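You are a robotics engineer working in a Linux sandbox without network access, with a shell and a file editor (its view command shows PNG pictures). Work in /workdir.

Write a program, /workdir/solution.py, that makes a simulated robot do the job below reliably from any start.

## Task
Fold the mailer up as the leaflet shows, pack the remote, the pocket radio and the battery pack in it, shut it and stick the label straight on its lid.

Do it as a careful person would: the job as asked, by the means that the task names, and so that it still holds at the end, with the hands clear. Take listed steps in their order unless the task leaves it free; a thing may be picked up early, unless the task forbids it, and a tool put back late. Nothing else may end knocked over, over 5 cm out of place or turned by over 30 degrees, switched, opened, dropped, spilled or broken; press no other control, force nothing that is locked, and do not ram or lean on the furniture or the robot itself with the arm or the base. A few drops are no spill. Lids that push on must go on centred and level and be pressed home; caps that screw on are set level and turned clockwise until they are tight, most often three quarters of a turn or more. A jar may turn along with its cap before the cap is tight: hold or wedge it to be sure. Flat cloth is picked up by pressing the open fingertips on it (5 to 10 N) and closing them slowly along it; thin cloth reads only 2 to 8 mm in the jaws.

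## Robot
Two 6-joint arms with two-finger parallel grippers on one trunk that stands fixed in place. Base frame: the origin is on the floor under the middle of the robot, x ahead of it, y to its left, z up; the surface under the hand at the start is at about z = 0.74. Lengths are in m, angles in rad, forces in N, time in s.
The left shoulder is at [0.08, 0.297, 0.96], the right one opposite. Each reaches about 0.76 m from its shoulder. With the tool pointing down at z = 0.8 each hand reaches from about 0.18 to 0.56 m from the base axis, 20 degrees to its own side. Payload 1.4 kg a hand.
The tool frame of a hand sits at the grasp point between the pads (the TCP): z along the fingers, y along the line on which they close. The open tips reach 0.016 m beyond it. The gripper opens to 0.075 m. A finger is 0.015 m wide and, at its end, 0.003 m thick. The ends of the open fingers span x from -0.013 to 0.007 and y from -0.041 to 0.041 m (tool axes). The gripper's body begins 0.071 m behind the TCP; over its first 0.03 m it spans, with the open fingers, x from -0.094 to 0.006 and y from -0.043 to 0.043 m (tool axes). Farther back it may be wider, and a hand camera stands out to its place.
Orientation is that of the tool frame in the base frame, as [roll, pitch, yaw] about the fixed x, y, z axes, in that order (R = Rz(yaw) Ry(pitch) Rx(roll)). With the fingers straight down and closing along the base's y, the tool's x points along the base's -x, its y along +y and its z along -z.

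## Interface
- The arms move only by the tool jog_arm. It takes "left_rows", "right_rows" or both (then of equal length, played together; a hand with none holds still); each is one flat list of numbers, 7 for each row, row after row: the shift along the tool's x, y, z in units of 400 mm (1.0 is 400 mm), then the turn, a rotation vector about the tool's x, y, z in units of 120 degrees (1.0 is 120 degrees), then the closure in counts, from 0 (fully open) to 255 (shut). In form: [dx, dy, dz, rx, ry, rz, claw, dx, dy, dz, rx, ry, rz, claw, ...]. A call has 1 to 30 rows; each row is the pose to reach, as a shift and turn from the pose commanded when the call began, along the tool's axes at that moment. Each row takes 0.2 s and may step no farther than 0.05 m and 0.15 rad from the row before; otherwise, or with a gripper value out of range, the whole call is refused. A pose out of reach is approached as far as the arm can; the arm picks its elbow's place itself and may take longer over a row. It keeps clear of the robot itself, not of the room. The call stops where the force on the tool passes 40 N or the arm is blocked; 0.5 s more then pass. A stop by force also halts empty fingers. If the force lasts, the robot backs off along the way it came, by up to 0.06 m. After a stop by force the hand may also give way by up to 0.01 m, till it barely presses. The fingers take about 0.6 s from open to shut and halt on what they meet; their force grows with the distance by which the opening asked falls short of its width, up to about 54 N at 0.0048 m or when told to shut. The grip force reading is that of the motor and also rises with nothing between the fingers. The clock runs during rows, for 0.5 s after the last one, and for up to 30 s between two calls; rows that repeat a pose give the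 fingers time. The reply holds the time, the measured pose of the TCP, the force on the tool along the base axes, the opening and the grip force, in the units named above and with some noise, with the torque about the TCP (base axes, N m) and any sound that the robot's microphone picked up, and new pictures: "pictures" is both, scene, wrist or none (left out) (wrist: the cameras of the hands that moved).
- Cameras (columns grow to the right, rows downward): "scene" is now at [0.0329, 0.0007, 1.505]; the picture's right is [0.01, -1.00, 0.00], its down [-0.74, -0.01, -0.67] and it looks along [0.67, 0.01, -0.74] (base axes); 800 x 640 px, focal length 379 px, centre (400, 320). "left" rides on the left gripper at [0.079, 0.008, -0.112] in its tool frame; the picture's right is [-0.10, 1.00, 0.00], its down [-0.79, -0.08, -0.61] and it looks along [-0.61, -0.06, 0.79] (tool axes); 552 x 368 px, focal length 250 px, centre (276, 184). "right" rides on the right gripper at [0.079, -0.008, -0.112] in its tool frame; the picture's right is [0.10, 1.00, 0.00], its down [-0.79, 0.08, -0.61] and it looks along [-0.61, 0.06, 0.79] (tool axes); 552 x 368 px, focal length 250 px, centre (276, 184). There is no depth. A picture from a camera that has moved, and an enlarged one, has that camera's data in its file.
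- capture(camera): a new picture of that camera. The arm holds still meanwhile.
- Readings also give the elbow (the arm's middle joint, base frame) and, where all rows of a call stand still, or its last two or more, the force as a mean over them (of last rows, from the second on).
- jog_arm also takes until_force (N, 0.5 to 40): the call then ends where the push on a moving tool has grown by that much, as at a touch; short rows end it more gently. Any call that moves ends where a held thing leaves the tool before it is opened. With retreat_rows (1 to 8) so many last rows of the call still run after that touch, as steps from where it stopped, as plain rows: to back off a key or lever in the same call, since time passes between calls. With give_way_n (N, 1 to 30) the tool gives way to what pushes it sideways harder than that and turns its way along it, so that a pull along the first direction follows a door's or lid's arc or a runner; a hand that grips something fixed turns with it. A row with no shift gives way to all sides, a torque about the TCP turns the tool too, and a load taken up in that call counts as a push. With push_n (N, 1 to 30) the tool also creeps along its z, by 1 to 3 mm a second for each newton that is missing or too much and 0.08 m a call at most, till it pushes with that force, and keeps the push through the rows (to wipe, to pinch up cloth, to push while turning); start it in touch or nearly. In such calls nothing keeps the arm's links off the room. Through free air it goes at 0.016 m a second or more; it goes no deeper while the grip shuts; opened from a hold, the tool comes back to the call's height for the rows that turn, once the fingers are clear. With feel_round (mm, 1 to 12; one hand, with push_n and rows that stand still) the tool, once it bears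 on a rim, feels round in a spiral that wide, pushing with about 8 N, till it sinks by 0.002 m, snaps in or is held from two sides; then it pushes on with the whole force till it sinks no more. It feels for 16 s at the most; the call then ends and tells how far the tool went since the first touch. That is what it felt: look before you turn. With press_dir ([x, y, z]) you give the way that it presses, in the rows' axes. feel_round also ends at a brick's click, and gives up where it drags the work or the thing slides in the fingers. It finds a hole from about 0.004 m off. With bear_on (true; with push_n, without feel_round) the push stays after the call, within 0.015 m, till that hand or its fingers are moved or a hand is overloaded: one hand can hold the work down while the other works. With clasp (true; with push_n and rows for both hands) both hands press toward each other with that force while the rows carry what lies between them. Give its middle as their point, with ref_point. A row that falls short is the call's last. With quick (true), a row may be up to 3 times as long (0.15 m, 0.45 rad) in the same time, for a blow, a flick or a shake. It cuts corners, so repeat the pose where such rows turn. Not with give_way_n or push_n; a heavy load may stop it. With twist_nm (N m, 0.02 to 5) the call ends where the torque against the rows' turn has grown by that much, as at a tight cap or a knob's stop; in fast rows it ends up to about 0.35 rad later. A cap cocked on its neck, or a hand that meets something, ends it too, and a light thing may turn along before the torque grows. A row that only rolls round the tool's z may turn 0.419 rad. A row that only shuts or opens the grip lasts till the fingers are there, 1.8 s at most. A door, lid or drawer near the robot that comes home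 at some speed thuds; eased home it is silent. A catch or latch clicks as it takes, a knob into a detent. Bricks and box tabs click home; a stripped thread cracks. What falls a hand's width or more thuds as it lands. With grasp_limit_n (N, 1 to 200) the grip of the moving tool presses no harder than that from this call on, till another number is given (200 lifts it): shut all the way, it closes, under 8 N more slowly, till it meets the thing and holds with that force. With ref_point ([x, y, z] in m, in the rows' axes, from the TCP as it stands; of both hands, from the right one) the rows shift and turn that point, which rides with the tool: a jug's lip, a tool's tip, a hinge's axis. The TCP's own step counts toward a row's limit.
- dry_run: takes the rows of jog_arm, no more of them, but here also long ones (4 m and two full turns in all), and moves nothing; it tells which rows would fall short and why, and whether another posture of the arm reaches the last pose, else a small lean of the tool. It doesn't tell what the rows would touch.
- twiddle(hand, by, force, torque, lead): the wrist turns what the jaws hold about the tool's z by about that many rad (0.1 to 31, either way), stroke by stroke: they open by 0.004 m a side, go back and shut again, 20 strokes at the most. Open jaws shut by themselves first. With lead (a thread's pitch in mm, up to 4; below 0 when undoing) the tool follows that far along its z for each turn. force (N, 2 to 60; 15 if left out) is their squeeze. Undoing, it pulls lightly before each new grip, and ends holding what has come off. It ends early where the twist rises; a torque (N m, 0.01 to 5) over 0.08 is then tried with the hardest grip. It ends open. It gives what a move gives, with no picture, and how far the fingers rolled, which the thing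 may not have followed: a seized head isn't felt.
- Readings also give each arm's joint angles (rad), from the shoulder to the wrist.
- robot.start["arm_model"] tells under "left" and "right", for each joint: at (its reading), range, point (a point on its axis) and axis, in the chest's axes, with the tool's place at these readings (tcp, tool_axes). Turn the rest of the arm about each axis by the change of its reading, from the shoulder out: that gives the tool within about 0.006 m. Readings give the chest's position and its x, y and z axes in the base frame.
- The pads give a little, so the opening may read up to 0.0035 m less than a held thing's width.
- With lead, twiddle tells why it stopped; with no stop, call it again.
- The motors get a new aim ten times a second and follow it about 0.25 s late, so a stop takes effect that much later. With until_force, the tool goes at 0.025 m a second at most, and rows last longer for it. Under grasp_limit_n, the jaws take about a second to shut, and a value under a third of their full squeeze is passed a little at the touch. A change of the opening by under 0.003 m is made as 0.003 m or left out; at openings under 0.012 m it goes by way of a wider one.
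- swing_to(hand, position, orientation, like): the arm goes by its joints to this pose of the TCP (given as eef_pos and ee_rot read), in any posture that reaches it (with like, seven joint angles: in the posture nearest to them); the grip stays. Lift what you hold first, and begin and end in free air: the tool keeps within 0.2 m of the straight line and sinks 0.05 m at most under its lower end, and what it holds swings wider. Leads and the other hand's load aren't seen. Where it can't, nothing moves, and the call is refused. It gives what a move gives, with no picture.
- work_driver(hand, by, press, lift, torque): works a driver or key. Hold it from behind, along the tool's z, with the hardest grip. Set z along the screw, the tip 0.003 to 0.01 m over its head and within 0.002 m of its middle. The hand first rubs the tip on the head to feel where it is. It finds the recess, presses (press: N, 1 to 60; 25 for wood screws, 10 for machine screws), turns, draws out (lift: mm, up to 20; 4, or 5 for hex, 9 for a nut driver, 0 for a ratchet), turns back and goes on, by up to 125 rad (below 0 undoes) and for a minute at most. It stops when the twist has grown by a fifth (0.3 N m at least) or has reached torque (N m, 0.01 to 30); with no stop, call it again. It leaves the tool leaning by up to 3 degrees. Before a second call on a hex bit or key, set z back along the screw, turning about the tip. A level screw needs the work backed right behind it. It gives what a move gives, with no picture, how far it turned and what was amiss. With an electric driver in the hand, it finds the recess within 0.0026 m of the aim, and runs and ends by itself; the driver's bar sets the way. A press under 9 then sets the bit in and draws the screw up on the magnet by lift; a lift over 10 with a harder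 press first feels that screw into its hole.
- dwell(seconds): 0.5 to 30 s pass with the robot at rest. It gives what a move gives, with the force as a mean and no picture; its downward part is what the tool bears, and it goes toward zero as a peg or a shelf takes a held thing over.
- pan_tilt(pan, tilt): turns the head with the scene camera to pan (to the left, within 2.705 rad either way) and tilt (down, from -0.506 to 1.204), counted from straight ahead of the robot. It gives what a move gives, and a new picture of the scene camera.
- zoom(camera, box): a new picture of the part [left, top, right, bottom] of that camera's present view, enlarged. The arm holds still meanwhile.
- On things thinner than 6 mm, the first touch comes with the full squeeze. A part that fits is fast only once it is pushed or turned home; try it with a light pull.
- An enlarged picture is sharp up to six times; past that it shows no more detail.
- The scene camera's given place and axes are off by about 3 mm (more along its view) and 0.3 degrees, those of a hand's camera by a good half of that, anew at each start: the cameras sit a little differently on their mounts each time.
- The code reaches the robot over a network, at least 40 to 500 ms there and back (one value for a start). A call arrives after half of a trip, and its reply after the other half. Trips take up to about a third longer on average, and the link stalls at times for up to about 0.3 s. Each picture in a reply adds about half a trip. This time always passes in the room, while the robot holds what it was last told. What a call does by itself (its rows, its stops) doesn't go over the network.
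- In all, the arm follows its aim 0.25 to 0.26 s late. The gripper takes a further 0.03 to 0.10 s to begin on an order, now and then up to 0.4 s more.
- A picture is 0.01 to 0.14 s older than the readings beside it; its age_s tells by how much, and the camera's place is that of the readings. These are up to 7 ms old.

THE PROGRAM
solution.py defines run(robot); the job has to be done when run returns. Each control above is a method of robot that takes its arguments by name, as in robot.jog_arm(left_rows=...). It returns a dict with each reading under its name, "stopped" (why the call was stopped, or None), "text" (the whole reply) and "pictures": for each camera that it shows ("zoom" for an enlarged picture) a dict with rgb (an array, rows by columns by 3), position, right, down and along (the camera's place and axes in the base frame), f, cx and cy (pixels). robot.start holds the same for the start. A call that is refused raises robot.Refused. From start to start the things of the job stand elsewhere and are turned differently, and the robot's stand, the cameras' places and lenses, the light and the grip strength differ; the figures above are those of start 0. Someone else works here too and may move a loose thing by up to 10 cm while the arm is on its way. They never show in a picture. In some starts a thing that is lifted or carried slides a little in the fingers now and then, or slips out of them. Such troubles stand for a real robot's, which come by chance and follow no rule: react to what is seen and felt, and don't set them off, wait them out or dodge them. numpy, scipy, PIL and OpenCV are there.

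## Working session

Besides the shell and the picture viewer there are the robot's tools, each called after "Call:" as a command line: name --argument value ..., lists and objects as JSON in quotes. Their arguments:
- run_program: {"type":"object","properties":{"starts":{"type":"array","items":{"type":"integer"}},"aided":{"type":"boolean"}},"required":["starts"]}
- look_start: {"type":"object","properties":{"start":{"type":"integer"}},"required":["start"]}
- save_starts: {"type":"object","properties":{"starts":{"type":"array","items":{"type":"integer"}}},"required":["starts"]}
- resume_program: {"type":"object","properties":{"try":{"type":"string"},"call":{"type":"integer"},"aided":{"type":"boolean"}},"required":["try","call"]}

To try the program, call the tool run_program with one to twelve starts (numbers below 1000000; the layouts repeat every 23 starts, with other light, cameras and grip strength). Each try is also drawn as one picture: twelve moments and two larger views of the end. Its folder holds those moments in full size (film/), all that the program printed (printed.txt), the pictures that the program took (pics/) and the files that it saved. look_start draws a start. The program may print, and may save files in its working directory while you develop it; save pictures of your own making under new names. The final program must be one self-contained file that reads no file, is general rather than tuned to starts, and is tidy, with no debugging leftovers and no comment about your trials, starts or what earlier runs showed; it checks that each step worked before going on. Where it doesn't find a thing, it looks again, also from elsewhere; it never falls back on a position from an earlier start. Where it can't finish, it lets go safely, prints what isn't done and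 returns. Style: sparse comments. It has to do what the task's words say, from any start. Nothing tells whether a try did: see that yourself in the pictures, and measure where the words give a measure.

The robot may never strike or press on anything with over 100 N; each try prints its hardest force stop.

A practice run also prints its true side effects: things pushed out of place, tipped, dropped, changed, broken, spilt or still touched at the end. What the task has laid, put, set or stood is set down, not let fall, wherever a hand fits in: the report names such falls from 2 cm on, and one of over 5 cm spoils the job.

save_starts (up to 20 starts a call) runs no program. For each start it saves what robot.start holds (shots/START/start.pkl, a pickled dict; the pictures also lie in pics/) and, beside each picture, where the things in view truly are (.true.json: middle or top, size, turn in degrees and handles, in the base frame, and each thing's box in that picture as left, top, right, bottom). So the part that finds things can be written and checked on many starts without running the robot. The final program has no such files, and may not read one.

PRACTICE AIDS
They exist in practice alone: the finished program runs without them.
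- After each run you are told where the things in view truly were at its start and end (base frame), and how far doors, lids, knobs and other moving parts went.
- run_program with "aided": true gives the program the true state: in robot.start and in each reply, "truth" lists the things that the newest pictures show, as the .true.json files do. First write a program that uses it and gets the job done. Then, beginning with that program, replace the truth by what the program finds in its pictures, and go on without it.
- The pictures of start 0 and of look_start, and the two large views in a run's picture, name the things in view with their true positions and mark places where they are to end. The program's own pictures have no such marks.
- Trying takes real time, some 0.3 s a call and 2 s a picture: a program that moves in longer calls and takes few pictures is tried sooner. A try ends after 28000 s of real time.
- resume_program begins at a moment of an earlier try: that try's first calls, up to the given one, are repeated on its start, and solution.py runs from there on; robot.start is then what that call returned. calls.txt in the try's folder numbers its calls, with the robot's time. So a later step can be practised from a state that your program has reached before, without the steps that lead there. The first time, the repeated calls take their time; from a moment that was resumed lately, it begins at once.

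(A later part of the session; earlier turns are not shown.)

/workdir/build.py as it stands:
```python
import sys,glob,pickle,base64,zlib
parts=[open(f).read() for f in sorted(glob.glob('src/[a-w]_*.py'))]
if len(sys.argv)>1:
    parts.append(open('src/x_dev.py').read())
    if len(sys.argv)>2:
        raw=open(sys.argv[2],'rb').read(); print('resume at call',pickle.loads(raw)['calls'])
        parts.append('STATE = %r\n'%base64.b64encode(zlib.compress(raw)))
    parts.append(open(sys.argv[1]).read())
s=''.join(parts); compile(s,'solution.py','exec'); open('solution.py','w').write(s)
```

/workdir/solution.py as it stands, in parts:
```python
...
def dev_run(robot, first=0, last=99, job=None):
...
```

```bash
cd /workdir; cat src/h_shut.py src/i_pack.py src/j_label.py
```

```text
# ---------------------------------------------------------------- the lid
def twist(job, arm, panel, point, directions, most):
    """Take a panel by its faces and turn it about its crease, as far as the wrist allows."""
    bot, holder = job.bot, other(job, arm)
    first, lid = job.angles.get(panel, 0), job.angles.get('lid', 0)

    def held(angle, direction, flip, back=0):
        return by_faces(job, panel, {panel: angle, 'lid': np.interp(angle, (first, first + 40), (lid, 0))}, point, direction, flip, back)
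    arc, beside = np.linspace(first, 0.88 * most - 10, 7), holder.balls(holder.q, holder.gap)
    option, _ = choose(job, arm, lambda *o: [held(first, *o, 0.045)] + [held(a, *o) for a in arc], (directions, (1, -1)),
                       [{panel: a} for a in (first, *arc)], 0.003, beside, 'a fold of the lid', [panel])
    last = arc[-1]
    while last < most:
        q = arm.joints_for(held(last + 2, *option), arm.chain.at, -0.3)[0]
        balls = arm.balls(q, 0)
        if arm.slack(q) < 0.06 or min(gap_to_balls(balls, beside).min(), gap_to_blocks(balls, blocks(job, skip=[panel])).min()) < 0.002:
            break
        last += 2
    go(job, arm, held(first, *option, 0.045), claw_for(0.05))
    bot.move({arm: held(first, *option)})
    bot.grip({arm: SHUT}, grasp_limit_n=200)
    say(job, arm, f'{panel} held {arm.gap}')
    bot.move({arm: [held(a, *option) for a in np.linspace(first, last, 10)[1:]]}, speed=0.12)
    say(job, arm, f'{panel} {last}')
    bot.wait(4)
    job.angles.update({panel: 0.57 * last, 'lid': 0})
    bot.move({arm: [held(a, *option) for a in np.linspace(last, 0.58 * last, 5)[1:]]})
    bot.grip({arm: claw_for(0.025)})
    bot.move({arm: held(0.58 * last, *option, 0.05)})


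def pinch_wing(job, arm):
    """With one finger behind the lid, the hand pushes its wing over and squeezes it, so that it stays turned in."""
    bot, holder = job.bot, other(job, arm)
    wing = 'wing' + side_of(job, arm)[1]

    def pinch(angle, tilt, roll, out=0, gap=None):
        gap = gap or (40 * sin(angle) + 8) / 1000
        return inward(job, arm, (92 + 40 * cos(angle) + out, 70 - 500 * gap, 140), 180, tilt, roll), claw_for(gap)
    first = job.angles[wing] - 8
    option, _ = choose(job, arm, lambda *o: [pinch(first, *o, 22)[0], pinch(160, *o)[0]], ((55, 62, 48, 40), (0, 180)), [{}, {}], 0.03, holder.balls(holder.q, 0),
                       'a wing', [wing])
    go(job, arm, *pinch(first, *option, 22))
    for part in ((first, 75, 90), (110, 130), (145, 160)):
        bot.move({arm: [pinch(a, *option) for a in part]}, speed=0.08, rest=2)
        say(job, arm, f'pinch {part[-1]} {arm.gap}')
    bot.wait(5)
    bot.move({arm: [pinch(145, *option, 0, 0.04), pinch(125, *option, 0, 0.075)]}, speed=0.05, rest=2)
    bot.move({arm: pinch(65, *option, 22, 0.075)}, speed=0.12)
    job.look(**{wing: 90})


def fold_wing(job, arm):
    s, letter = side_of(job, arm)
    if job.angles['wing' + letter] < 50:
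        twist(job, arm, 'wing' + letter, (s * 120, 203), [-90 - s * tilt for tilt in (70, 62, 55)], 130)
    pinch_wing(job, arm)


def fold_flap(job, arm):
    twist(job, arm, 'flap', (30, 282), (-135, -120, -150), 100)


def astride(job, arm, lid, flap, lean, side, roll, gap=None, r=38):
    """One fingertip on the tuck flap and the other on the lid; with a gap given, only the one on the lid touches."""
    y, z = job.on('flap', 0, 253.3 + r, -1, lid=lid, flap=flap)[1:]
    across, normal = vec(cos(lean), sin(lean)), vec(cos(lid), sin(lid))
    if gap is None:
        gap = min(75, (vec(64 - y, 66.7 - z) @ normal + 2) / (across @ normal))
        y, z = vec(y, z) + gap / 2 * across
    else:
        y, z = job.on('lid', 0, 222, -1, lid=lid)[1:] - gap / 2 * across
    T = inward(job, arm, (0, y, z), 180, side, roll)
    return hinge(apply(T, [0, 0, TIP]), job.way(1, 0, 0), rad(lean)) @ T, claw_for(gap / 1000)


def shut_lid(job, arm):
    """The fingers straddle lid and flap, fold the flap under, lead it in behind the front wall and press the lid home."""
    bot = job.bot
    steps = [(0, job.angles['flap'] - 14, 0), (0, 60, 0), (0, 78, 0), (2, 96, 0), (6, 112, 0), (14, 122, 3), (26, 122, 8), (38, 122, 14),
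             (48, 122, 20), (56, 122, 26), (62, 122, 31), (68, 120, 36)]
    option, _ = choose(job, arm, lambda *o: [astride(job, arm, *p, *o)[0] for p in steps[::2]], ((30, 38, 20, 46, 54), (0, 180)),
                       [{'lid': p[0], 'flap': p[1]} for p in steps[::2]], 0.045, None, 'the lid', ['lid', 'flap'])
    go(job, arm, *astride(job, arm, *steps[0], *option))
    trim = np.zeros(3)
    for lid, flap, lean in steps[1:]:
        T, claw = astride(job, arm, lid, flap, lean, *option)
        along, across = np.interp(flap, (50, 85), (2, 4)), 5 * min(1, lid / 20)
        force = job.way(0, along * sin(lid) - across * cos(lid), -along * cos(lid) - across * sin(lid))
        bot.move({arm: (shifted(arm.pressing(T, force), trim), claw)}, speed=0.08)
        trim = np.clip(trim + 0.6 * (apply(T, [0, 0, TIP]) - arm.tip), -0.015, 0.015)
        say(job, arm, f'tuck {lid} {flap} {arm.gap} want {(apply(inv(job.B) @ T, [0, 0, TIP]) * 1e3).round(0)}')
    peek(job, 'in', (0, -20, 60), 0.13)
    for lid, lean, gap, force in ((72, 30, 60, 4), (80, 25, 72, 5), (88, 20, 72, 6), (91, 20, 72, 10)):
        T, claw = astride(job, arm, lid, 90, lean, *option, gap)
        bot.move({arm: (arm.pressing(T, -force * UP), claw)}, speed=0.05)
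        say(job, arm, f'shut {lid} {arm.gap}')
    bot.wait(5)
    say(job, arm, 'waited')
    bot.move({arm: [T, shifted(T, 0.06 * UP)]}, speed=0.08)
    job.look(lid=90, flap=90)


# ---------------------------------------------------------------- the things to pack
# Where each thing goes in the box (mm), and how far the hand leans toward the front to keep off the walls.
PACKING = {'remote': (0, 37, 17), 'radio': (28, -19, -9), 'battery pack': (-52, -21, -6)}


def thing_grip(F, pitch, flip, at, above=0.0):
    """The pose that holds a thing lying at F by its long sides."""
    along = vec(sin(pitch), 0, -cos(pitch))
    T = tool_at(vec(at, 0, 0.003 + 0.0065 * abs(sin(pitch))), along, flip * np.cross(along, vec(0, 1, 0)))
    return shifted(F @ T, above * UP)


def plan_shift(job, name, goal):
    """How to take a thing so that it can be set down at the goal: the turn of its frame in the grasp, and the grip."""
    size, F = SIZES[name], job.places[name]

    def turn(quarters, lean, skew):
        return pose(p=size[1] / 2 * abs(sin(lean)) * UP / 2) @ pose(rot([0, 0, rad(90 * quarters + skew)]) @ rot([rad(lean), 0, 0]))

    def stroke(quarters, lean, skew, *grip):
        return [thing_grip(G, *grip, h) for G, h in ((F @ turn(quarters, lean, skew), 0.06), (F @ turn(quarters, lean, skew), 0), (goal, 0.1), (goal, 0))]
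    quarters = (0, 1, 2, 3) if size[0] < 0.06 else (0, 2)
    for leans, skews, ats, least in (((0,), (0,), (0,), -0.012), ((0, 10, -10), (0, 14, -14), (0, -0.2 * size[0], 0.2 * size[0]), -0.018)):
        try:
            option, _ = choose(job, job.left, stroke, (quarters, leans, skews, (0, 12, -12, 24, -24, 34, -34, 43, -43), (1, -1), ats),
                               gap=size[1] + 0.008, name='the ' + name, skip=[name], least=least)
            return turn(*option[:3]), option[3:]
        except Trouble:
            pass
    return None, None


def draw_near(job, name):
    """A fingertip behind one end of a thing draws that end toward the shoulder."""
    arm, size, F = job.left, SIZES[name], job.places[name]
    away = np.sign(F[:3, 1] @ (F[:3, 3] - arm.chain.point[0]))

    def stroke(end, tilt, roll):
        tip = apply(F, [end * (size[0] / 2 - 0.016), away * (size[1] / 2 + 0.008 + size[2] * sin(tilt) / cos(tilt)), 0.006])
        azimuth = azimuth_from(arm, tip)
        T = tool_at(tip, heading(azimuth, tilt), heading(azimuth, tilt - 90)) @ pose(rot([0, 0, rad(roll)]))
        return [shifted(T, up * UP - back * heading(azimuth, 90)) for back, up in ((0, 0.035), (0, 0), (0.075, 0), (0.065, 0.04))]
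    option, _ = choose(job, arm, stroke, ((1, -1, 0), (30, 15, 38, 46, 54), (0, 90, -90)), name='the ' + name, skip=[name])
    way = stroke(*option)
    go(job, arm, way[0], SHUT)
    job.bot.move({arm: way[1:]}, speed=0.08)


def holds(arm, name):
    return abs(arm.gap + 0.001 - SIZES[name][1]) < 0.007


def take(job, name, goal):
    """Pick a thing up; gives its grip, or None if it has to be looked for again."""
    bot, arm, size = job.bot, job.left, SIZES[name]
    turn, grip = plan_shift(job, name, goal)
    if grip is None:
        draw_near(job, name)
        return None
    F = job.places[name]
    view = bot.hand_view(arm, go(job, arm, thing_grip(F @ turn, *grip, 0.06), claw_for(min(0.075, size[1] + 0.026)), pictures='wrist'))
    seen = job.spot(view, name, F[:3, 3])
    audit_thing(job, view, name, seen)
    if seen is not None:
        spin = wrap(yaw_of(seen) - yaw_of(F), np.pi / 2 if size[0] < 0.06 else np.pi)
        if np.linalg.norm(seen[:3, 3] - F[:3, 3]) > 0.015 or abs(spin) > rad(12):
            return None
        F = flat_pose(*seen[:2, 3], yaw_of(F) + spin / 2)
    bot.move({arm: [thing_grip(F @ turn, *grip, h) for h in (0.025, 0.001)]}, speed=0.1)
    bot.settle({arm: thing_grip(F @ turn, *grip)}, 0.002, 1)
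    bot.grip({arm: SHUT}, grasp_limit_n=35)
    say(job, arm, f'gripped {name} {arm.gap}')
    if not holds(arm, name):
        bot.grip({arm: OPEN})
    bot.move({arm: thing_grip(F @ turn, *grip, 0.035)}, speed=0.1)
    return grip if holds(arm, name) else None


def set_down(job, name, goal, grip, height):
    """Carry the held thing over the goal, see how it sits in the fingers, and set it down."""
    bot, arm, size = job.bot, job.left, SIZES[name]
    in_hand, radius = inv(thing_grip(np.eye(4), *grip)), size[2] / 2 + 0.002
    load = balls_at(in_hand, [(x * (size[0] / 2 - radius), y * (size[1] / 2 - radius), size[2] / 2) for x in (-1, -0.5, 0, 0.5, 1) for y in (-1, 1)], radius)
    del job.things[name]
    view = bot.hand_view(arm, go_laden(job, arm, thing_grip(goal, *grip, height), load, pictures='wrist'))
    if holds(arm, name):
        mask = robot_mask(view, [arm], 3)
        view.T = flat_pose(0.4, 0, 0) @ inv(arm.now @ in_hand) @ view.T
        seen = find_thing(view, mask, name, (0.28, -0.1), (0.52, 0.1))
        slid = 0 if seen is None else np.clip(seen[0, 3] - 0.4, -0.04, 0.04)
        audit_thing(job, view, name, seen, slid)
        grip = (*grip[:2], grip[2] - slid)
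        bot.move({arm: [thing_grip(goal, *grip, h) for h in (height - 0.01, 0.02)]}, speed=0.1)
        bot.settle({arm: thing_grip(goal, *grip, 0.018)}, 0.002, 1)
        bot.move({arm: shifted(arm.aim, -0.02 * UP)}, speed=0.04, rest=1)
        say(job, arm, f'set {name} {arm.gap}')
    bot.move({arm: (shifted(arm.now, 0.001 * UP), claw_for(size[1] + 0.008))}, rest=3)
    bot.move({arm: [shifted(arm.aim, h * UP) for h in (0.025, height)]}, speed=0.1)


def parking_places(job, name, busy):
    """Free places on the table, the handiest first."""
    size, F, shoulder = SIZES[name], job.places[name], job.left.chain.point[0]
    outline = np.array([(x, y, 0) for x in np.linspace(-0.5, 0.5, 5) for y in (-0.5, 0.5)]) * size
    others, found = [block for n, block in job.things.items() if n != name], []
    for x in np.arange(0.3, 0.58, 0.02):
        for y in np.arange(0.1, job.high[1], 0.02):
            for yaw in rad([0, 45, 90, 135]):
                P = apply(flat_pose(x, y, yaw), outline)
                balls = np.c_[P + 0.005 * UP, np.zeros(len(P))]
                room = min((P[:, :2] - job.low).min() - 0.025, (job.high - P[:, :2]).min() - 0.025, gap_to_blocks(balls, others).min() - 0.035, gap_to_balls(balls, busy).min() - 0.008)
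                reach = np.hypot(x - shoulder[0], y - shoulder[1])
                found.append((-300 * min(room, 0) + 4 * max(reach - 0.42, 0) + np.hypot(x - F[0, 3], y - F[1, 3]) + 0.03 * abs(wrap(yaw - yaw_of(F), np.pi)), x, y, yaw))
    return [flat_pose(*f[1:]) for f in sorted(found)[:12]]


def in_the_way(job, name, busy):
    return gap_to_blocks(busy, [job.things[name]]).min() < 0


def clear_away(job, busy):
    """Move the things out of the space that `busy` fills with balls."""
    for name in sorted(PACKING, key=lambda n: -job.places[n][1, 3]):
        for attempt in range(7):
            if not in_the_way(job, name, busy):
                break
            goal = parking_places(job, name, busy)[attempt // 2]
            grip = take(job, name, goal)
            if grip:
                set_down(job, name, goal, grip, 0.045)
                job.note(name, goal)
            job.free_view()
            job.search(name)
        else:
            raise Trouble(f'the {name} could not be moved out of the way')


def packed(job, name):
    return (abs(apply(inv(job.B), job.places[name][:3, 3])[:2]) < (0.09, 0.06)).all()


def seek_in_box(job, name):
    view = job.bot.overview(corners(job.B, job.angles))
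    mask = robot_mask(view, job.bot.arms)
    fill_hull(mask, view, apply(panel_frames(job.B, job.angles)['front'], PLATES[1]), 1)
    F = find_thing(view, mask, name, job.B[:2, 3] - 0.12, job.B[:2, 3] + 0.12, z=TABLE + CARD)
    audit_thing(job, view, name, F)
    return F is not None and job.note(name, F) is not None


def pack(job, name):
    x, y, lean = PACKING[name]
    for _ in range(6):
        job.search(name)
        if packed(job, name):
            return
        goal = job.B @ pose(rot([rad(lean), 0, 0]), (x / 1000, y / 1000, CARD + SIZES[name][1] / 2 * abs(sin(lean))))
        grip = take(job, name, goal)
        if grip:
            set_down(job, name, goal, grip, 0.095)
        job.free_view()
        job.look()
        if grip and seek_in_box(job, name) and packed(job, name):
            return
    raise Trouble(f'the {name} is not in the mailer')


# ---------------------------------------------------------------- the label
LABEL = vec(0.076, 0.114)
NIP = 0.012
LID_TOP = 0.0675


def tab_pose(F, turn, flip, pitch, back=0):
    """The pose that holds the free end of a label lying at F, bent up by `pitch`; the fingers lie at `turn` to its length."""
    along = vec(-sin(turn), cos(turn), 0)
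    tip = pose(rot([-rad(pitch), 0, 0]), (0.024 * np.clip(turn / 60, -1, 1), NIP - LABEL[1] / 2, 0))
    return F @ tip @ tool_at(-back * along, along, flip * np.cross(UP, along))


def scoop(job, F, grip, pitch):
    """Rows that bring the lower finger under the label's free end, lift that end and shut on it."""
    below = NIP * sin(pitch) / cos(pitch) + 0.005
    gap = (below + 0.008) / cos(pitch)
    return [(shifted(by_finger(job, tab_pose(F, *grip, pitch, back), g, (0, 0, -1)), z * UP), claw_for(g))
            for back, z, g in ((0.045, -below, gap), (0, -below, gap), (0, 0.002, gap), (0, 0.002, 0))]


def label_goal(job):
    return job.B @ pose(p=(0.02, 0.003, LID_TOP))


def lowered(job, grip, pitch, slope, above=0):
    """The held label's far end is over its place while the label slopes down to it."""
    free = LABEL[1] - NIP
    return tab_pose(label_goal(job) @ pose(p=(0, free * (1 - cos(slope)), free * sin(slope) + above)), *grip, pitch)


def label_grip(job, F):
    def stroke(turn, flip, taking, laying):
        return ([T for T, _ in scoop(job, F, (turn, flip), taking)[:2]] + [lowered(job, (turn, flip), laying, s, 0.01) for s in (laying + 12, 2)]
                + [shifted(lowered(job, (turn, flip), laying, 2, 0.01), job.way(0, -0.038, 0))])
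    (turn, flip, taking, laying), _ = choose(job, job.right, stroke, ((0, 15, -15, 30, -30, 45), (-1, 1), (40, 30, 50, 58), (25, 32, 40, 48, 56)),
                                             [{'lid': 90, 'flap': 90}] * 5, 0.02, name='the label', skip=['lid', 'flap'], least=-0.008)
    return (turn, flip), taking, laying


def take_label(job, F, grip, pitch):
    bot, arm = job.bot, job.right
    rows = scoop(job, F, grip, pitch)
    view = bot.hand_view(arm, go(job, arm, *rows[0], pictures='wrist'))
    seen = job.spot(view, 'label', F[:3, 3])
    audit_thing(job, view, 'label', seen)
    if seen is not None and np.linalg.norm(seen[:3, 3] - F[:3, 3]) > 0.02:
        raise Trouble('the label has moved')
    bot.move({arm: rows[1]}, speed=0.06)
    bot.settle({arm: rows[1][0]})
    bot.move({arm: rows[2]}, speed=0.03)
    bot.move({arm: rows[3]}, speed=0.015, rest=3, grasp_limit_n=200)
    lab(job, 'shut', F)
    free = LABEL[1] - NIP
    bot.move({arm: [tab_pose(F @ pose(p=(0, free * (1 - cos(a)), free * sin(a) + h)), *grip, pitch) for a, h in ((15, 0), (30, 0), (pitch + 10, 0), (pitch + 10, 0.03))]}, speed=0.06)
    lab(job, 'peeled', F)


def lay_label(job, grip, pitch):
    bot, left, right = job.bot, job.left, job.right
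    hanging = pitch + 14
    label = balls_at(inv(tab_pose(np.eye(4), *grip, 0)), [(x, y, 0) for x in (-0.025, 0.025) for y in (-0.015, 0.015, 0.045)], 0.016)
    go_laden(job, right, lowered(job, grip, pitch, hanging, 0.04), label)
    bot.move({right: lowered(job, grip, pitch, hanging, 0.012)}, speed=0.1)
    lab(job, 'hover')
    bot.move({right: [lowered(job, grip, pitch, slope) for slope in (hanging, 0.6 * hanging, 10, 2)]}, speed=0.04)
    hold_down(job, left, (-20,), (25, 35), (180, 165, 195), right.balls(right.q, 0.02), [{}], z=LID_TOP * 1000, force=10)
    bot.move({right: (by_finger(job, lowered(job, grip, pitch, 3), 0.014, (0, 0, -1)), claw_for(0.014))}, speed=0.03, rest=3)
    bot.move({right: [shifted(right.aim, job.way(0, -out, 0.1 * out)) for out in (0.008, 0.038)]}, speed=0.04)
    lab(job, 'out')
    let_go(job, left)


def press_label(job):
    """Dab the label down, along its middle and then along its edges."""
    arm = job.right

    def tip(y, z, force=0):
        return arm.pressing(inward(job, arm, (20, y, LID_TOP * 1000 + z), 90, 12, 0), -force * UP)
    job.free_view()
    for gap, ys in ((0, range(13, -53, -13)), (0, (26, 39, 52)), (0.052, range(52, -53, -26))):
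        go(job, arm, tip(ys[0], 15), claw_for(gap))
        job.bot.move({arm: [row for y in ys for row in (tip(y, 8), tip(y, 0), tip(y, 0, 7), tip(y, 0, 7.1), tip(y, 0), tip(y, 10))]}, speed=0.1)
        lab(job, 'dabbed')
    job.free_view()


def stick_label(job):
    job.free_view()
    F = job.search('label')
    grip, taking, laying = label_grip(job, F)
    take_label(job, F, grip, taking)
    lay_label(job, grip, laying)
    press_label(job)
    job.look()
    view = job.bot.overview(corners(job.B, job.angles), 0.3)
    seen = job.spot(view, 'label', job.B[:3, 3], TABLE + LID_TOP)
    audit_thing(job, view, 'label', seen)
    if seen is None or apart(seen, label_goal(job))[0] > 0.04:
        raise Trouble('the label is not on the lid')
```

```bash
cd /workdir; cat > tmp/full.py <<'E'
def run(robot):
    dev_run(robot, quiet=True)
E
python3 build.py tmp/full.py; wc solution.py
```

```text
  2427  15910 122067 solution.py
```

Call:
run_program --starts '[0,1,2,3,4,5,6,7,8,9,10,11]' --aided true

```text
start 0: the program ran to its end; ended at 1334 s after 623 calls; force stops 1, the hardest at 40 N; side effects: none; picture: runs/052_start0/film.png
truly, at the start (base frame, m): mailer middle [0.492, 0.056, 0.741], turned 19.0 degrees; remote middle [0.486, 0.502, 0.748], turned -87.0 degrees; mailer inside top [0.49, 0.06, 0.743], turned 19.0 degrees; pocket radio middle [0.659, 0.389, 0.749], turned 9.0 degrees; battery pack middle [0.619, 0.3, 0.748], turned -148.0 degrees; label middle [0.426, -0.313, 0.815], turned -71.0 degrees; label feeder middle [0.451, -0.304, 0.777], turned -71.0 degrees; mailer left lid wing middle [0.318, 0.199, 0.741], turned to 0.0 degrees (shut 90.0, open 0.0); mailer tuck flap middle [0.398, 0.322, 0.741], turned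 to -0.0 degrees (shut 90.0, open 0.0); mailer lid middle [0.428, 0.236, 0.741], turned to 0.0 degrees (shut 90.0, open 0.0); mailer left back ear middle [0.339, 0.103, 0.741], turned to 0.0 degrees (shut 90.0, open 0.0); mailer back wall middle [0.46, 0.147, 0.741], turned to -0.0 degrees (shut 90.0, open 0.0); mailer right lid wing middle [0.537, 0.276, 0.741], turned to 0.0 degrees (shut 90.0, open 0.0); mailer left outer wall middle [0.364, 0.011, 0.741], turned to 0.0 degrees (shut 90.0, open 0.0); mailer left wall top middle [0.33, -0.001, 0.741], turned to 0.0 degrees (shut 90.0, open 0.0); mailer left inner wall middle [0.296, -0.013, 0.741], turned to 0.0 degrees (shut 90.0, open 0.0)
truly, at the end (base frame, m): mailer middle [0.45, 0.301, 0.741], turned -73.0 degrees; remote middle [0.492, 0.304, 0.751], turned 107.0 degrees; mailer inside top [0.453, 0.302, 0.743], turned -73.0 degrees; pocket radio middle [0.437, 0.254, 0.752], turned -74.0 degrees; battery pack middle [0.407, 0.353, 0.751], turned 106.0 degrees; label middle [0.473, 0.277, 0.856], turned -68.0 degrees; mailer left lid wing middle [0.424, 0.389, 0.834], turned to 90.1 degrees (shut 90.0, open 0.0); mailer tuck flap middle [0.397, 0.285, 0.897], turned to 37.4 degrees (shut 90.0, open 0.0); mailer left wall top middle [0.421, 0.397, 0.807], turned to 80.5 degrees (shut 90.0, open 0.0); mailer left outer wall middle [0.42, 0.4, 0.774], turned to 89.7 degrees (shut 90.0, open 0.0); mailer left inner wall middle [0.422, 0.393, 0.776], turned to 98.8 degrees (shut 90.0, open 0.0); mailer left back ear middle [0.454, 0.407, 0.772], turned to 89.6 degrees (shut 90.0, open 0.0); mailer lid middle [0.467, 0.306, 0.85], turned to 45.0 degrees (shut 90.0, open 0.0); mailer front wall middle [0.389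, 0.283, 0.774], turned to 91.1 degrees (shut 90.0, open 0.0); label feeder middle [0.451, -0.304, 0.777], turned -71.0 degrees; mailer back wall middle [0.51, 0.319, 0.774], turned to 90.6 degrees (shut 90.0, open 0.0)
truly, parts that move: mailer left lid wing turns from 90 (shut) to 0 (open) degrees: 0 at the start, -0.3 to 154.5 on the way, 90.1 at the end; mailer tuck flap turns from 90 (shut) to 0 (open) degrees: -0 at the start, -0.7 to 104.8 on the way, 37.4 at the end; mailer lid turns from 90 (shut) to 0 (open) degrees: 0 at the start, -42.6 to 87.9 on the way, 45 at the end; mailer left back ear turns from 90 (shut) to 0 (open) degrees: 0 at the start, -1 to 154.8 on the way, 89.6 at the end; mailer back wall turns from 90 (shut) to 0 (open) degrees: -0 at the start, -0.8 to 141.6 on the way, 90.6 at the end; mailer right lid wing turns from 90 (shut) to 0 (open) degrees: 0 at the start, -5.7 to 152.8 on the way, 89 at the end; mailer left outer wall turns from 90 (shut) to 0 (open) degrees: 0 at the start, -0.1 to 90.4 on the way, 89.7 at the end; mailer left wall top turns from 90 (shut) to 0 (open) degrees: 0 at the start, -0.1 to 90.4 on the way, 80.5 at the end
GAVE UP stick the label on ['insist:2286']

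start 1: the program ran to its end; ended at 426 s after 189 calls; force stops 0; side effects: parcel is still touched; parcel left dust is still touched; picture: runs/052_start1/film.png
truly, at the start (base frame, m): mailer middle [0.403, 0.129, 0.741], turned -123.0 degrees; remote middle [0.476, 0.436, 0.748], turned -10.0 degrees; mailer inside top [0.406, 0.127, 0.743], turned -123.0 degrees; pocket radio middle [0.316, 0.432, 0.749], turned -54.0 degrees; battery pack middle [0.642, 0.488, 0.748], turned 87.0 degrees; label middle [0.345, -0.22, 0.815], turned -88.0 degrees; label feeder middle [0.371, -0.219, 0.777], turned -88.0 degrees; mailer left front ear middle [0.394, 0.289, 0.741], turned to -0.0 degrees (shut 90.0, open 0.0); mailer front wall middle [0.323, 0.182, 0.741], turned to 0.0 degrees (shut 90.0, open 0.0); mailer left outer wall middle [0.478, 0.242, 0.741], turned to 0.0 degrees (shut 90.0, open 0.0); mailer left wall top middle [0.498, 0.272, 0.741], turned to 0.0 degrees (shut 90.0, open 0.0); mailer left inner wall middle [0.517, 0.302, 0.741], turned to 0.0 degrees (shut 90.0, open 0.0); mailer right inner wall middle [0.289, -0.044, 0.741], turned to 0.0 degrees (shut 90.0, open 0.0); mailer left back ear middle [0.553, 0.184, 0.741], turned to 0.0 degrees (shut 90.0, open 0.0); mailer right front ear middle [0.253, 0.074, 0.741], turned to -0.0 degrees (shut 90.0, open 0.0); mailer right lid wing middle [0.5, -0.074, 0.741], turned to 0.0 degrees (shut 90.0, open 0.0)
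truly, at the end (base frame, m): mailer middle [0.399, 0.133, 0.745], turned -86.0 degrees; remote middle [0.428, 0.495, 0.748], turned -45.0 degrees; mailer inside top [0.402, 0.133, 0.746], turned -86.0 degrees; pocket radio middle [0.305, 0.539, 0.749], turned -90.0 degrees; battery pack middle [0.642, 0.488, 0.748], turned 87.0 degrees; mailer left lid wing middle [0.58, 0.264, 0.766], turned to 5.4 degrees (shut 90.0, open 0.0); mailer back wall middle [0.495, 0.14, 0.751], turned to 3.3 degrees (shut 90.0, open 0.0); mailer front wall middle [0.304, 0.126, 0.751], turned to 19.1 degrees (shut 90.0, open 0.0); mailer lid middle [0.588, 0.148, 0.764], turned to 2.5 degrees (shut 90.0, open 0.0); mailer left back ear middle [0.483, 0.269, 0.751], turned to 0.1 degrees (shut 90.0, open 0.0); mailer right outer wall middle [0.409, -0.003, 0.745], turned to 0.2 degrees (shut 90.0, open 0.0); mailer tuck flap middle [0.678, 0.155, 0.777], turned to 0.5 degrees (shut 90.0, open 0.0); mailer left outer wall middle [0.388, 0.268, 0.745], turned to -0.0 degrees (shut 90.0, open 0.0); mailer right back ear middle [0.503, 0.012, 0.751], turned to 0.7 degrees (shut 90.0, open 0.0); mailer right front ear middle [0.315, -0.003, 0.751], turned to 0.9 degrees (shut 90.0, open 0.0); mailer right wall top middle [0.412, -0.038, 0.745], turned to -0.1 degrees (shut 90.0, open 0.0)
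truly, parts that move: mailer left front ear turns from 90 (shut) to 0 (open) degrees: -0 at the start, -1.4 to 0.6 on the way, 0.6 at the end; mailer front wall turns from 90 (shut) to 0 (open) degrees: 0 at the start, 0 to 47.6 on the way, 19.1 at the end; mailer left outer wall turns from 90 (shut) to 0 (open) degrees: 0 at the start, -0.1 to 0.2 on the way, -0 at the end; mailer left wall top turns from 90 (shut) to 0 (open) degrees: 0 at the start, 0 to 0.4 on the way, 0.1 at the end; mailer left inner wall turns from 90 (shut) to 0 (open) degrees: 0 at the start, -0.1 to 0 on the way, -0.1 at the end; mailer right inner wall turns from 90 (shut) to 0 (open) degrees: 0 at the start, 0 to 0.2 on the way, 0.1 at the end; mailer left back ear turns from 90 (shut) to 0 (open) degrees: 0 at the start, 0 to 0.1 on the way, 0.1 at the end; mailer right front ear turns from 90 (shut) to 0 (open) degrees: -0 at the start, -0 to 1 on the way, 0.9 at the end
GAVE UP crease the back wall ['insist:2286']

start 2: the program ran to its end; ended at 347 s after 155 calls; force stops 0; side effects: none; picture: runs/052_start2/film.png
truly, at the start (base frame, m): mailer middle [0.427, -0.012, 0.741], turned -122.0 degrees; remote middle [0.558, 0.328, 0.748], turned -49.0 degrees; mailer inside top [0.43, -0.014, 0.743], turned -122.0 degrees; pocket radio middle [0.673, 0.246, 0.749], turned -87.0 degrees; battery pack middle [0.362, 0.213, 0.748], turned -10.0 degrees; label middle [0.482, -0.397, 0.815], turned -112.0 degrees; mailer right front ear middle [0.278, -0.07, 0.741], turned to -0.0 degrees (shut 90.0, open 0.0); mailer right outer wall middle [0.354, -0.127, 0.741], turned to 0.0 degrees (shut 90.0, open 0.0); mailer right wall top middle [0.335, -0.157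, 0.741], turned to 0.0 degrees (shut 90.0, open 0.0); mailer left front ear middle [0.416, 0.147, 0.741], turned to -0.0 degrees (shut 90.0, open 0.0); mailer front wall middle [0.346, 0.039, 0.741], turned to 0.0 degrees (shut 90.0, open 0.0); mailer right inner wall middle [0.316, -0.187, 0.741], turned to 0.0 degrees (shut 90.0, open 0.0); mailer right back ear middle [0.439, -0.172, 0.741], turned to 0.0 degrees (shut 90.0, open 0.0); mailer back wall middle [0.509, -0.064, 0.741], turned to -0.0 degrees (shut 90.0, open 0.0); mailer left outer wall middle [0.5, 0.103, 0.741], turned to 0.0 degrees (shut 90.0, open 0.0); mailer left wall top middle [0.519, 0.133, 0.741], turned to 0.0 degrees (shut 90.0, open 0.0)
truly, at the end (base frame, m): mailer middle [0.412, 0.003, 0.741], turned -91.0 degrees; remote middle [0.482, 0.323, 0.748], turned -44.0 degrees; mailer inside top [0.416, 0.003, 0.743], turned -91.0 degrees; pocket radio middle [0.446, 0.463, 0.749], turned 83.0 degrees; battery pack middle [0.307, 0.303, 0.748], turned 90.0 degrees; mailer back wall middle [0.509, 0.002, 0.742], turned to 0.0 degrees (shut 90.0, open 0.0); mailer front wall middle [0.316, 0.005, 0.746], turned to 8.4 degrees (shut 90.0, open 0.0); mailer right outer wall middle [0.41, -0.133, 0.742], turned to 0.2 degrees (shut 90.0, open 0.0); mailer left lid wing middle [0.607, 0.116, 0.742], turned to 0.1 degrees (shut 90.0, open 0.0); mailer right back ear middle [0.505, -0.127, 0.742], turned to 0.0 degrees (shut 90.0, open 0.0); mailer left outer wall middle [0.415, 0.139, 0.742], turned to 0.1 degrees (shut 90.0, open 0.0); mailer left back ear middle [0.51, 0.13, 0.742], turned to 0.1 degrees (shut 90.0, open 0.0); mailer right wall top middle [0.41, -0.169, 0.742], turned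 to -0.1 degrees (shut 90.0, open 0.0); mailer right front ear middle [0.315, -0.124, 0.746], turned to 0.4 degrees (shut 90.0, open 0.0); mailer lid middle [0.604, 0.0, 0.742], turned to 0.0 degrees (shut 90.0, open 0.0); mailer left front ear middle [0.32, 0.133, 0.746], turned to 0.3 degrees (shut 90.0, open 0.0)
truly, parts that move: mailer right front ear turns from 90 (shut) to 0 (open) degrees: -0 at the start, -0 to 0.4 on the way, 0.4 at the end; mailer right outer wall turns from 90 (shut) to 0 (open) degrees: 0 at the start, -0.3 to 0.4 on the way, 0.2 at the end; mailer right wall top turns from 90 (shut) to 0 (open) degrees: 0 at the start, -0.2 to 0 on the way, -0.1 at the end; mailer left front ear turns from 90 (shut) to 0 (open) degrees: -0 at the start, -0 to 0.3 on the way, 0.3 at the end; mailer front wall turns from 90 (shut) to 0 (open) degrees: 0 at the start, 0 to 40.8 on the way, 8.4 at the end; mailer right inner wall turns from 90 (shut) to 0 (open) degrees: 0 at the start, 0 to 0.4 on the way, 0.1 at the end; mailer right back ear turns from 90 (shut) to 0 (open) degrees: 0 at the start, 0 to 0 on the way, 0 at the end; mailer back wall turns from 90 (shut) to 0 (open) degrees: -0 at the start, -2.5 to -0 on the way, 0 at the end
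GAVE UP crease the back wall ['insist:2286']

start 3: the program ran to its end; ended at 1078 s after 495 calls; force stops 0; side effects: none; picture: runs/052_start3/film.png
truly, at the start (base frame, m): mailer middle [0.404, -0.04, 0.741], turned -107.0 degrees; remote middle [0.348, 0.434, 0.748], turned -176.0 degrees; mailer inside top [0.408, -0.041, 0.743], turned -107.0 degrees; pocket radio middle [0.39, 0.29, 0.749], turned 164.0 degrees; battery pack middle [0.504, 0.274, 0.748], turned 28.0 degrees; label middle [0.454, -0.355, 0.815], turned -108.0 degrees; mailer left front ear middle [0.35, 0.111, 0.741], turned to -0.0 degrees (shut 90.0, open 0.0); mailer left inner wall middle [0.464, 0.159, 0.741], turned to 0.0 degrees (shut 90.0, open 0.0); mailer front wall middle [0.312, -0.012, 0.741], turned to 0.0 degrees (shut 90.0, open 0.0); mailer right front ear middle [0.276, -0.136, 0.741], turned to -0.0 degrees (shut 90.0, open 0.0); mailer left wall top middle [0.453, 0.125, 0.741], turned to 0.0 degrees (shut 90.0, open 0.0); mailer left outer wall middle [0.443, 0.09, 0.741], turned to 0.0 degrees (shut 90.0, open 0.0); mailer right outer wall middle [0.365, -0.17, 0.741], turned to 0.0 degrees (shut 90.0, open 0.0); mailer right wall top middle [0.355, -0.204, 0.741], turned to 0.0 degrees (shut 90.0, open 0.0); mailer right inner wall middle [0.344, -0.238, 0.741], turned to 0.0 degrees (shut 90.0, open 0.0); mailer back wall middle [0.497, -0.068, 0.741], turned to -0.0 degrees (shut 90.0, open 0.0)
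truly, at the end (base frame, m): mailer middle [0.466, 0.276, 0.741], turned -67.0 degrees; remote middle [0.506, 0.283, 0.751], turned 111.0 degrees; pocket radio middle [0.459, 0.23, 0.752], turned 112.0 degrees; battery pack middle [0.427, 0.315, 0.751], turned -70.0 degrees; label middle [0.454, -0.355, 0.815], turned -108.0 degrees; mailer left lid wing middle [0.426, 0.359, 0.82], turned to 90.2 degrees (shut 90.0, open 0.0); mailer left wall top middle [0.426, 0.368, 0.807], turned to 82.6 degrees (shut 90.0, open 0.0); mailer tuck flap middle [0.4, 0.248, 0.869], turned to 41.2 degrees (shut 90.0, open 0.0); mailer left outer wall middle [0.425, 0.372, 0.774], turned to 89.6 degrees (shut 90.0, open 0.0); mailer left inner wall middle [0.428, 0.365, 0.775], turned to 96.7 degrees (shut 90.0, open 0.0); label feeder middle [0.479, -0.363, 0.777], turned -108.0 degrees; mailer lid middle [0.475, 0.28, 0.84], turned to 56.4 degrees (shut 90.0, open 0.0); mailer front wall middle [0.407, 0.251, 0.774], turned to 90.9 degrees (shut 90.0, open 0.0); mailer back wall middle [0.524, 0.301, 0.774], turned to 91.2 degrees (shut 90.0, open 0.0); mailer right lid wing middle [0.499, 0.19, 0.82], turned to 88.3 degrees (shut 90.0, open 0.0)
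truly, parts that move: mailer left front ear turns from 90 (shut) to 0 (open) degrees: -0 at the start, -5.8 to 150.4 on the way, 89.6 at the end; mailer left inner wall turns from 90 (shut) to 0 (open) degrees: 0 at the start, 0 to 99.9 on the way, 96.7 at the end; mailer front wall turns from 90 (shut) to 0 (open) degrees: 0 at the start, 0 to 137.7 on the way, 90.9 at the end; mailer right front ear turns from 90 (shut) to 0 (open) degrees: -0 at the start, -5.8 to 149.4 on the way, 89.6 at the end; mailer left wall top turns from 90 (shut) to 0 (open) degrees: 0 at the start, 0 to 99.3 on the way, 82.6 at the end; mailer left outer wall turns from 90 (shut) to 0 (open) degrees: 0 at the start, 0 to 90.4 on the way, 89.6 at the end; mailer right outer wall turns from 90 (shut) to 0 (open) degrees: 0 at the start, -0.2 to 90.4 on the way, 89.6 at the end; mailer right wall top turns from 90 (shut) to 0 (open) degrees: 0 at the start, -0.3 to 98 on the way, 82.4 at the end
GAVE UP shut the lid ['insist:2286']

start 4: the program ran to its end; ended at 324 s after 150 calls; force stops 0; side effects: parcel is still touched; parcel left dust is still touched; picture: runs/052_start4/film.png
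truly, at the start (base frame, m): mailer middle [0.327, 0.101, 0.741], turned -93.0 degrees; remote middle [0.611, 0.345, 0.748], turned -1.0 degrees; mailer inside top [0.331, 0.101, 0.743], turned -93.0 degrees; pocket radio middle [0.382, 0.483, 0.749], turned 133.0 degrees; battery pack middle [0.589, 0.482, 0.748], turned -155.0 degrees; label middle [0.536, -0.203, 0.815], turned -112.0 degrees; mailer right front ear middle [0.227, -0.023, 0.741], turned to -0.0 degrees (shut 90.0, open 0.0); mailer right outer wall middle [0.321, -0.035, 0.741], turned to 0.0 degrees (shut 90.0, open 0.0); mailer right wall top middle [0.32, -0.071, 0.741], turned to 0.0 degrees (shut 90.0, open 0.0); mailer right inner wall middle [0.318, -0.106, 0.741], turned to 0.0 degrees (shut 90.0, open 0.0); mailer left inner wall middle [0.337, 0.308, 0.741], turned to 0.0 degrees (shut 90.0, open 0.0); mailer front wall middle [0.231, 0.105, 0.741], turned to 0.0 degrees (shut 90.0, open 0.0); mailer left wall top middle [0.335, 0.273, 0.741], turned to 0.0 degrees (shut 90.0, open 0.0); mailer right back ear middle [0.417, -0.032, 0.741], turned to 0.0 degrees (shut 90.0, open 0.0); mailer left outer wall middle [0.334, 0.237, 0.741], turned to 0.0 degrees (shut 90.0, open 0.0); mailer left front ear middle [0.238, 0.234, 0.741], turned to -0.0 degrees (shut 90.0, open 0.0)
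truly, at the end (base frame, m): mailer middle [0.379, 0.066, 0.746], turned -83.0 degrees; remote middle [0.476, 0.366, 0.748], turned 0.0 degrees; mailer inside top [0.383, 0.067, 0.747], turned -83.0 degrees; pocket radio middle [0.382, 0.483, 0.749], turned 133.0 degrees; battery pack middle [0.589, 0.482, 0.748], turned -155.0 degrees; label middle [0.536, -0.203, 0.815], turned -112.0 degrees; mailer left lid wing middle [0.555, 0.205, 0.765], turned to 4.2 degrees (shut 90.0, open 0.0); mailer back wall middle [0.475, 0.078, 0.752], turned to 2.1 degrees (shut 90.0, open 0.0); mailer front wall middle [0.285, 0.055, 0.75], turned to 17.3 degrees (shut 90.0, open 0.0); mailer lid middle [0.569, 0.089, 0.763], turned to 1.8 degrees (shut 90.0, open 0.0); mailer left back ear middle [0.458, 0.205, 0.753], turned to 0.1 degrees (shut 90.0, open 0.0); mailer right outer wall middle [0.396, -0.069, 0.745], turned to 0.4 degrees (shut 90.0, open 0.0); mailer tuck flap middle [0.659, 0.1, 0.774], turned to -0.1 degrees (shut 90.0, open 0.0); mailer left outer wall middle [0.363, 0.201, 0.747], turned to -0.1 degrees (shut 90.0, open 0.0); mailer right back ear middle [0.489, -0.05, 0.751], turned to 0.3 degrees (shut 90.0, open 0.0); mailer right front ear middle [0.301, -0.073, 0.749], turned to 0.2 degrees (shut 90.0, open 0.0)
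truly, parts that move: mailer right front ear turns from 90 (shut) to 0 (open) degrees: -0 at the start, -0 to 0.2 on the way, 0.2 at the end; mailer right outer wall turns from 90 (shut) to 0 (open) degrees: 0 at the start, -0.1 to 1.3 on the way, 0.4 at the end; mailer right wall top turns from 90 (shut) to 0 (open) degrees: 0 at the start, -0.3 to 0.1 on the way, 0.1 at the end; mailer right inner wall turns from 90 (shut) to 0 (open) degrees: 0 at the start, 0 to 0.3 on the way, 0.2 at the end; mailer left inner wall turns from 90 (shut) to 0 (open) degrees: 0 at the start, -0.1 to 0 on the way, -0.1 at the end; mailer front wall turns from 90 (shut) to 0 (open) degrees: 0 at the start, 0 to 43.8 on the way, 17.3 at the end; mailer left wall top turns from 90 (shut) to 0 (open) degrees: 0 at the start, 0 to 0.8 on the way, 0.4 at the end; mailer right back ear turns from 90 (shut) to 0 (open) degrees: 0 at the start, 0 to 0.3 on the way, 0.3 at the end
GAVE UP crease the back wall ['insist:2286']

start 5: the program ran to its end; ended at 495 s after 183 calls; force stops 1, the hardest at 40 N; side effects: none; picture: runs/052_start5/film.png
truly, at the start (base frame, m): mailer middle [0.365, -0.052, 0.741], turned -82.0 degrees; remote middle [0.586, 0.256, 0.748], turned 99.0 degrees; mailer inside top [0.369, -0.051, 0.743], turned -82.0 degrees; pocket radio middle [0.322, 0.414, 0.749], turned 83.0 degrees; battery pack middle [0.488, 0.218, 0.748], turned -44.0 degrees; label middle [0.594, -0.294, 0.815], turned -107.0 degrees; mailer front wall middle [0.27, -0.065, 0.741], turned to 0.0 degrees (shut 90.0, open 0.0); mailer right front ear middle [0.289, -0.192, 0.741], turned to -0.0 degrees (shut 90.0, open 0.0); mailer right outer wall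 middle [0.384, -0.186, 0.741], turned to 0.0 degrees (shut 90.0, open 0.0); mailer back wall middle [0.461, -0.038, 0.741], turned to -0.0 degrees (shut 90.0, open 0.0); mailer right wall top middle [0.389, -0.222, 0.741], turned to 0.0 degrees (shut 90.0, open 0.0); mailer left front ear middle [0.253, 0.062, 0.741], turned to -0.0 degrees (shut 90.0, open 0.0); mailer left outer wall middle [0.346, 0.083, 0.741], turned to 0.0 degrees (shut 90.0, open 0.0); mailer right back ear middle [0.477, -0.166, 0.741], turned to 0.0 degrees (shut 90.0, open 0.0); mailer right inner wall middle [0.394, -0.257, 0.741], turned to 0.0 degrees (shut 90.0, open 0.0); mailer left wall top middle [0.341, 0.119, 0.741], turned to 0.0 degrees (shut 90.0, open 0.0)
truly, at the end (base frame, m): mailer middle [0.285, -0.24, 0.803], turned -112.0 degrees; remote middle [0.483, 0.336, 0.748], turned 135.0 degrees; mailer inside top [0.287, -0.241, 0.8], turned -112.0 degrees; pocket radio middle [0.322, 0.414, 0.749], turned 83.0 degrees; battery pack middle [0.3, 0.296, 0.748], turned 0.0 degrees; label middle [0.594, -0.294, 0.815], turned -107.0 degrees; mailer right front ear middle [0.213, -0.346, 0.897], turned to -28.2 degrees (shut 90.0, open 0.0); mailer right inner wall middle [0.209, -0.433, 0.804], turned to 1.2 degrees (shut 90.0, open 0.0); mailer right wall top middle [0.221, -0.399, 0.803], turned to 1.2 degrees (shut 90.0, open 0.0); mailer right outer wall middle [0.234, -0.366, 0.803], turned to 0.5 degrees (shut 90.0, open 0.0); mailer front wall middle [0.272, -0.235, 0.896], turned to 26.6 degrees (shut 90.0, open 0.0); mailer right back ear middle [0.283, -0.378, 0.742], turned to -0.0 degrees (shut 90.0, open 0.0); mailer right lid wing middle [0.372, -0.4, 0.769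], turned to -0.7 degrees (shut 90.0, open 0.0); mailer left front ear middle [0.336, -0.152, 0.89], turned to 89.8 degrees (shut 90.0, open 0.0); mailer back wall middle [0.332, -0.259, 0.742], turned to 72.7 degrees (shut 90.0, open 0.0); mailer lid middle [0.415, -0.292, 0.768], turned to 25.6 degrees (shut 90.0, open 0.0)
truly, parts that move: mailer front wall turns from 90 (shut) to 0 (open) degrees: 0 at the start, 0 to 137.2 on the way, 26.6 at the end; mailer right front ear turns from 90 (shut) to 0 (open) degrees: -0 at the start, -28.2 to -0 on the way, -28.2 at the end; mailer right outer wall turns from 90 (shut) to 0 (open) degrees: 0 at the start, 0 to 1.9 on the way, 0.5 at the end; mailer back wall turns from 90 (shut) to 0 (open) degrees: -0 at the start, -1.2 to 140.3 on the way, 72.7 at the end; mailer right wall top turns from 90 (shut) to 0 (open) degrees: 0 at the start, -0.5 to 1.2 on the way, 1.2 at the end; mailer left front ear turns from 90 (shut) to 0 (open) degrees: -0 at the start, -5 to 154.9 on the way, 89.8 at the end; mailer left outer wall turns from 90 (shut) to 0 (open) degrees: 0 at the start, 0 to 33.1 on the way, 13.4 at the end; mailer right back ear turns from 90 (shut) to 0 (open) degrees: 0 at the start, -8.9 to 0 on the way, -0 at the end
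GAVE UP raise the left side ['insist:2286']

start 6: the program ran to its end; ended at 1374 s after 621 calls; force stops 0; side effects: none; picture: runs/052_start6/film.png
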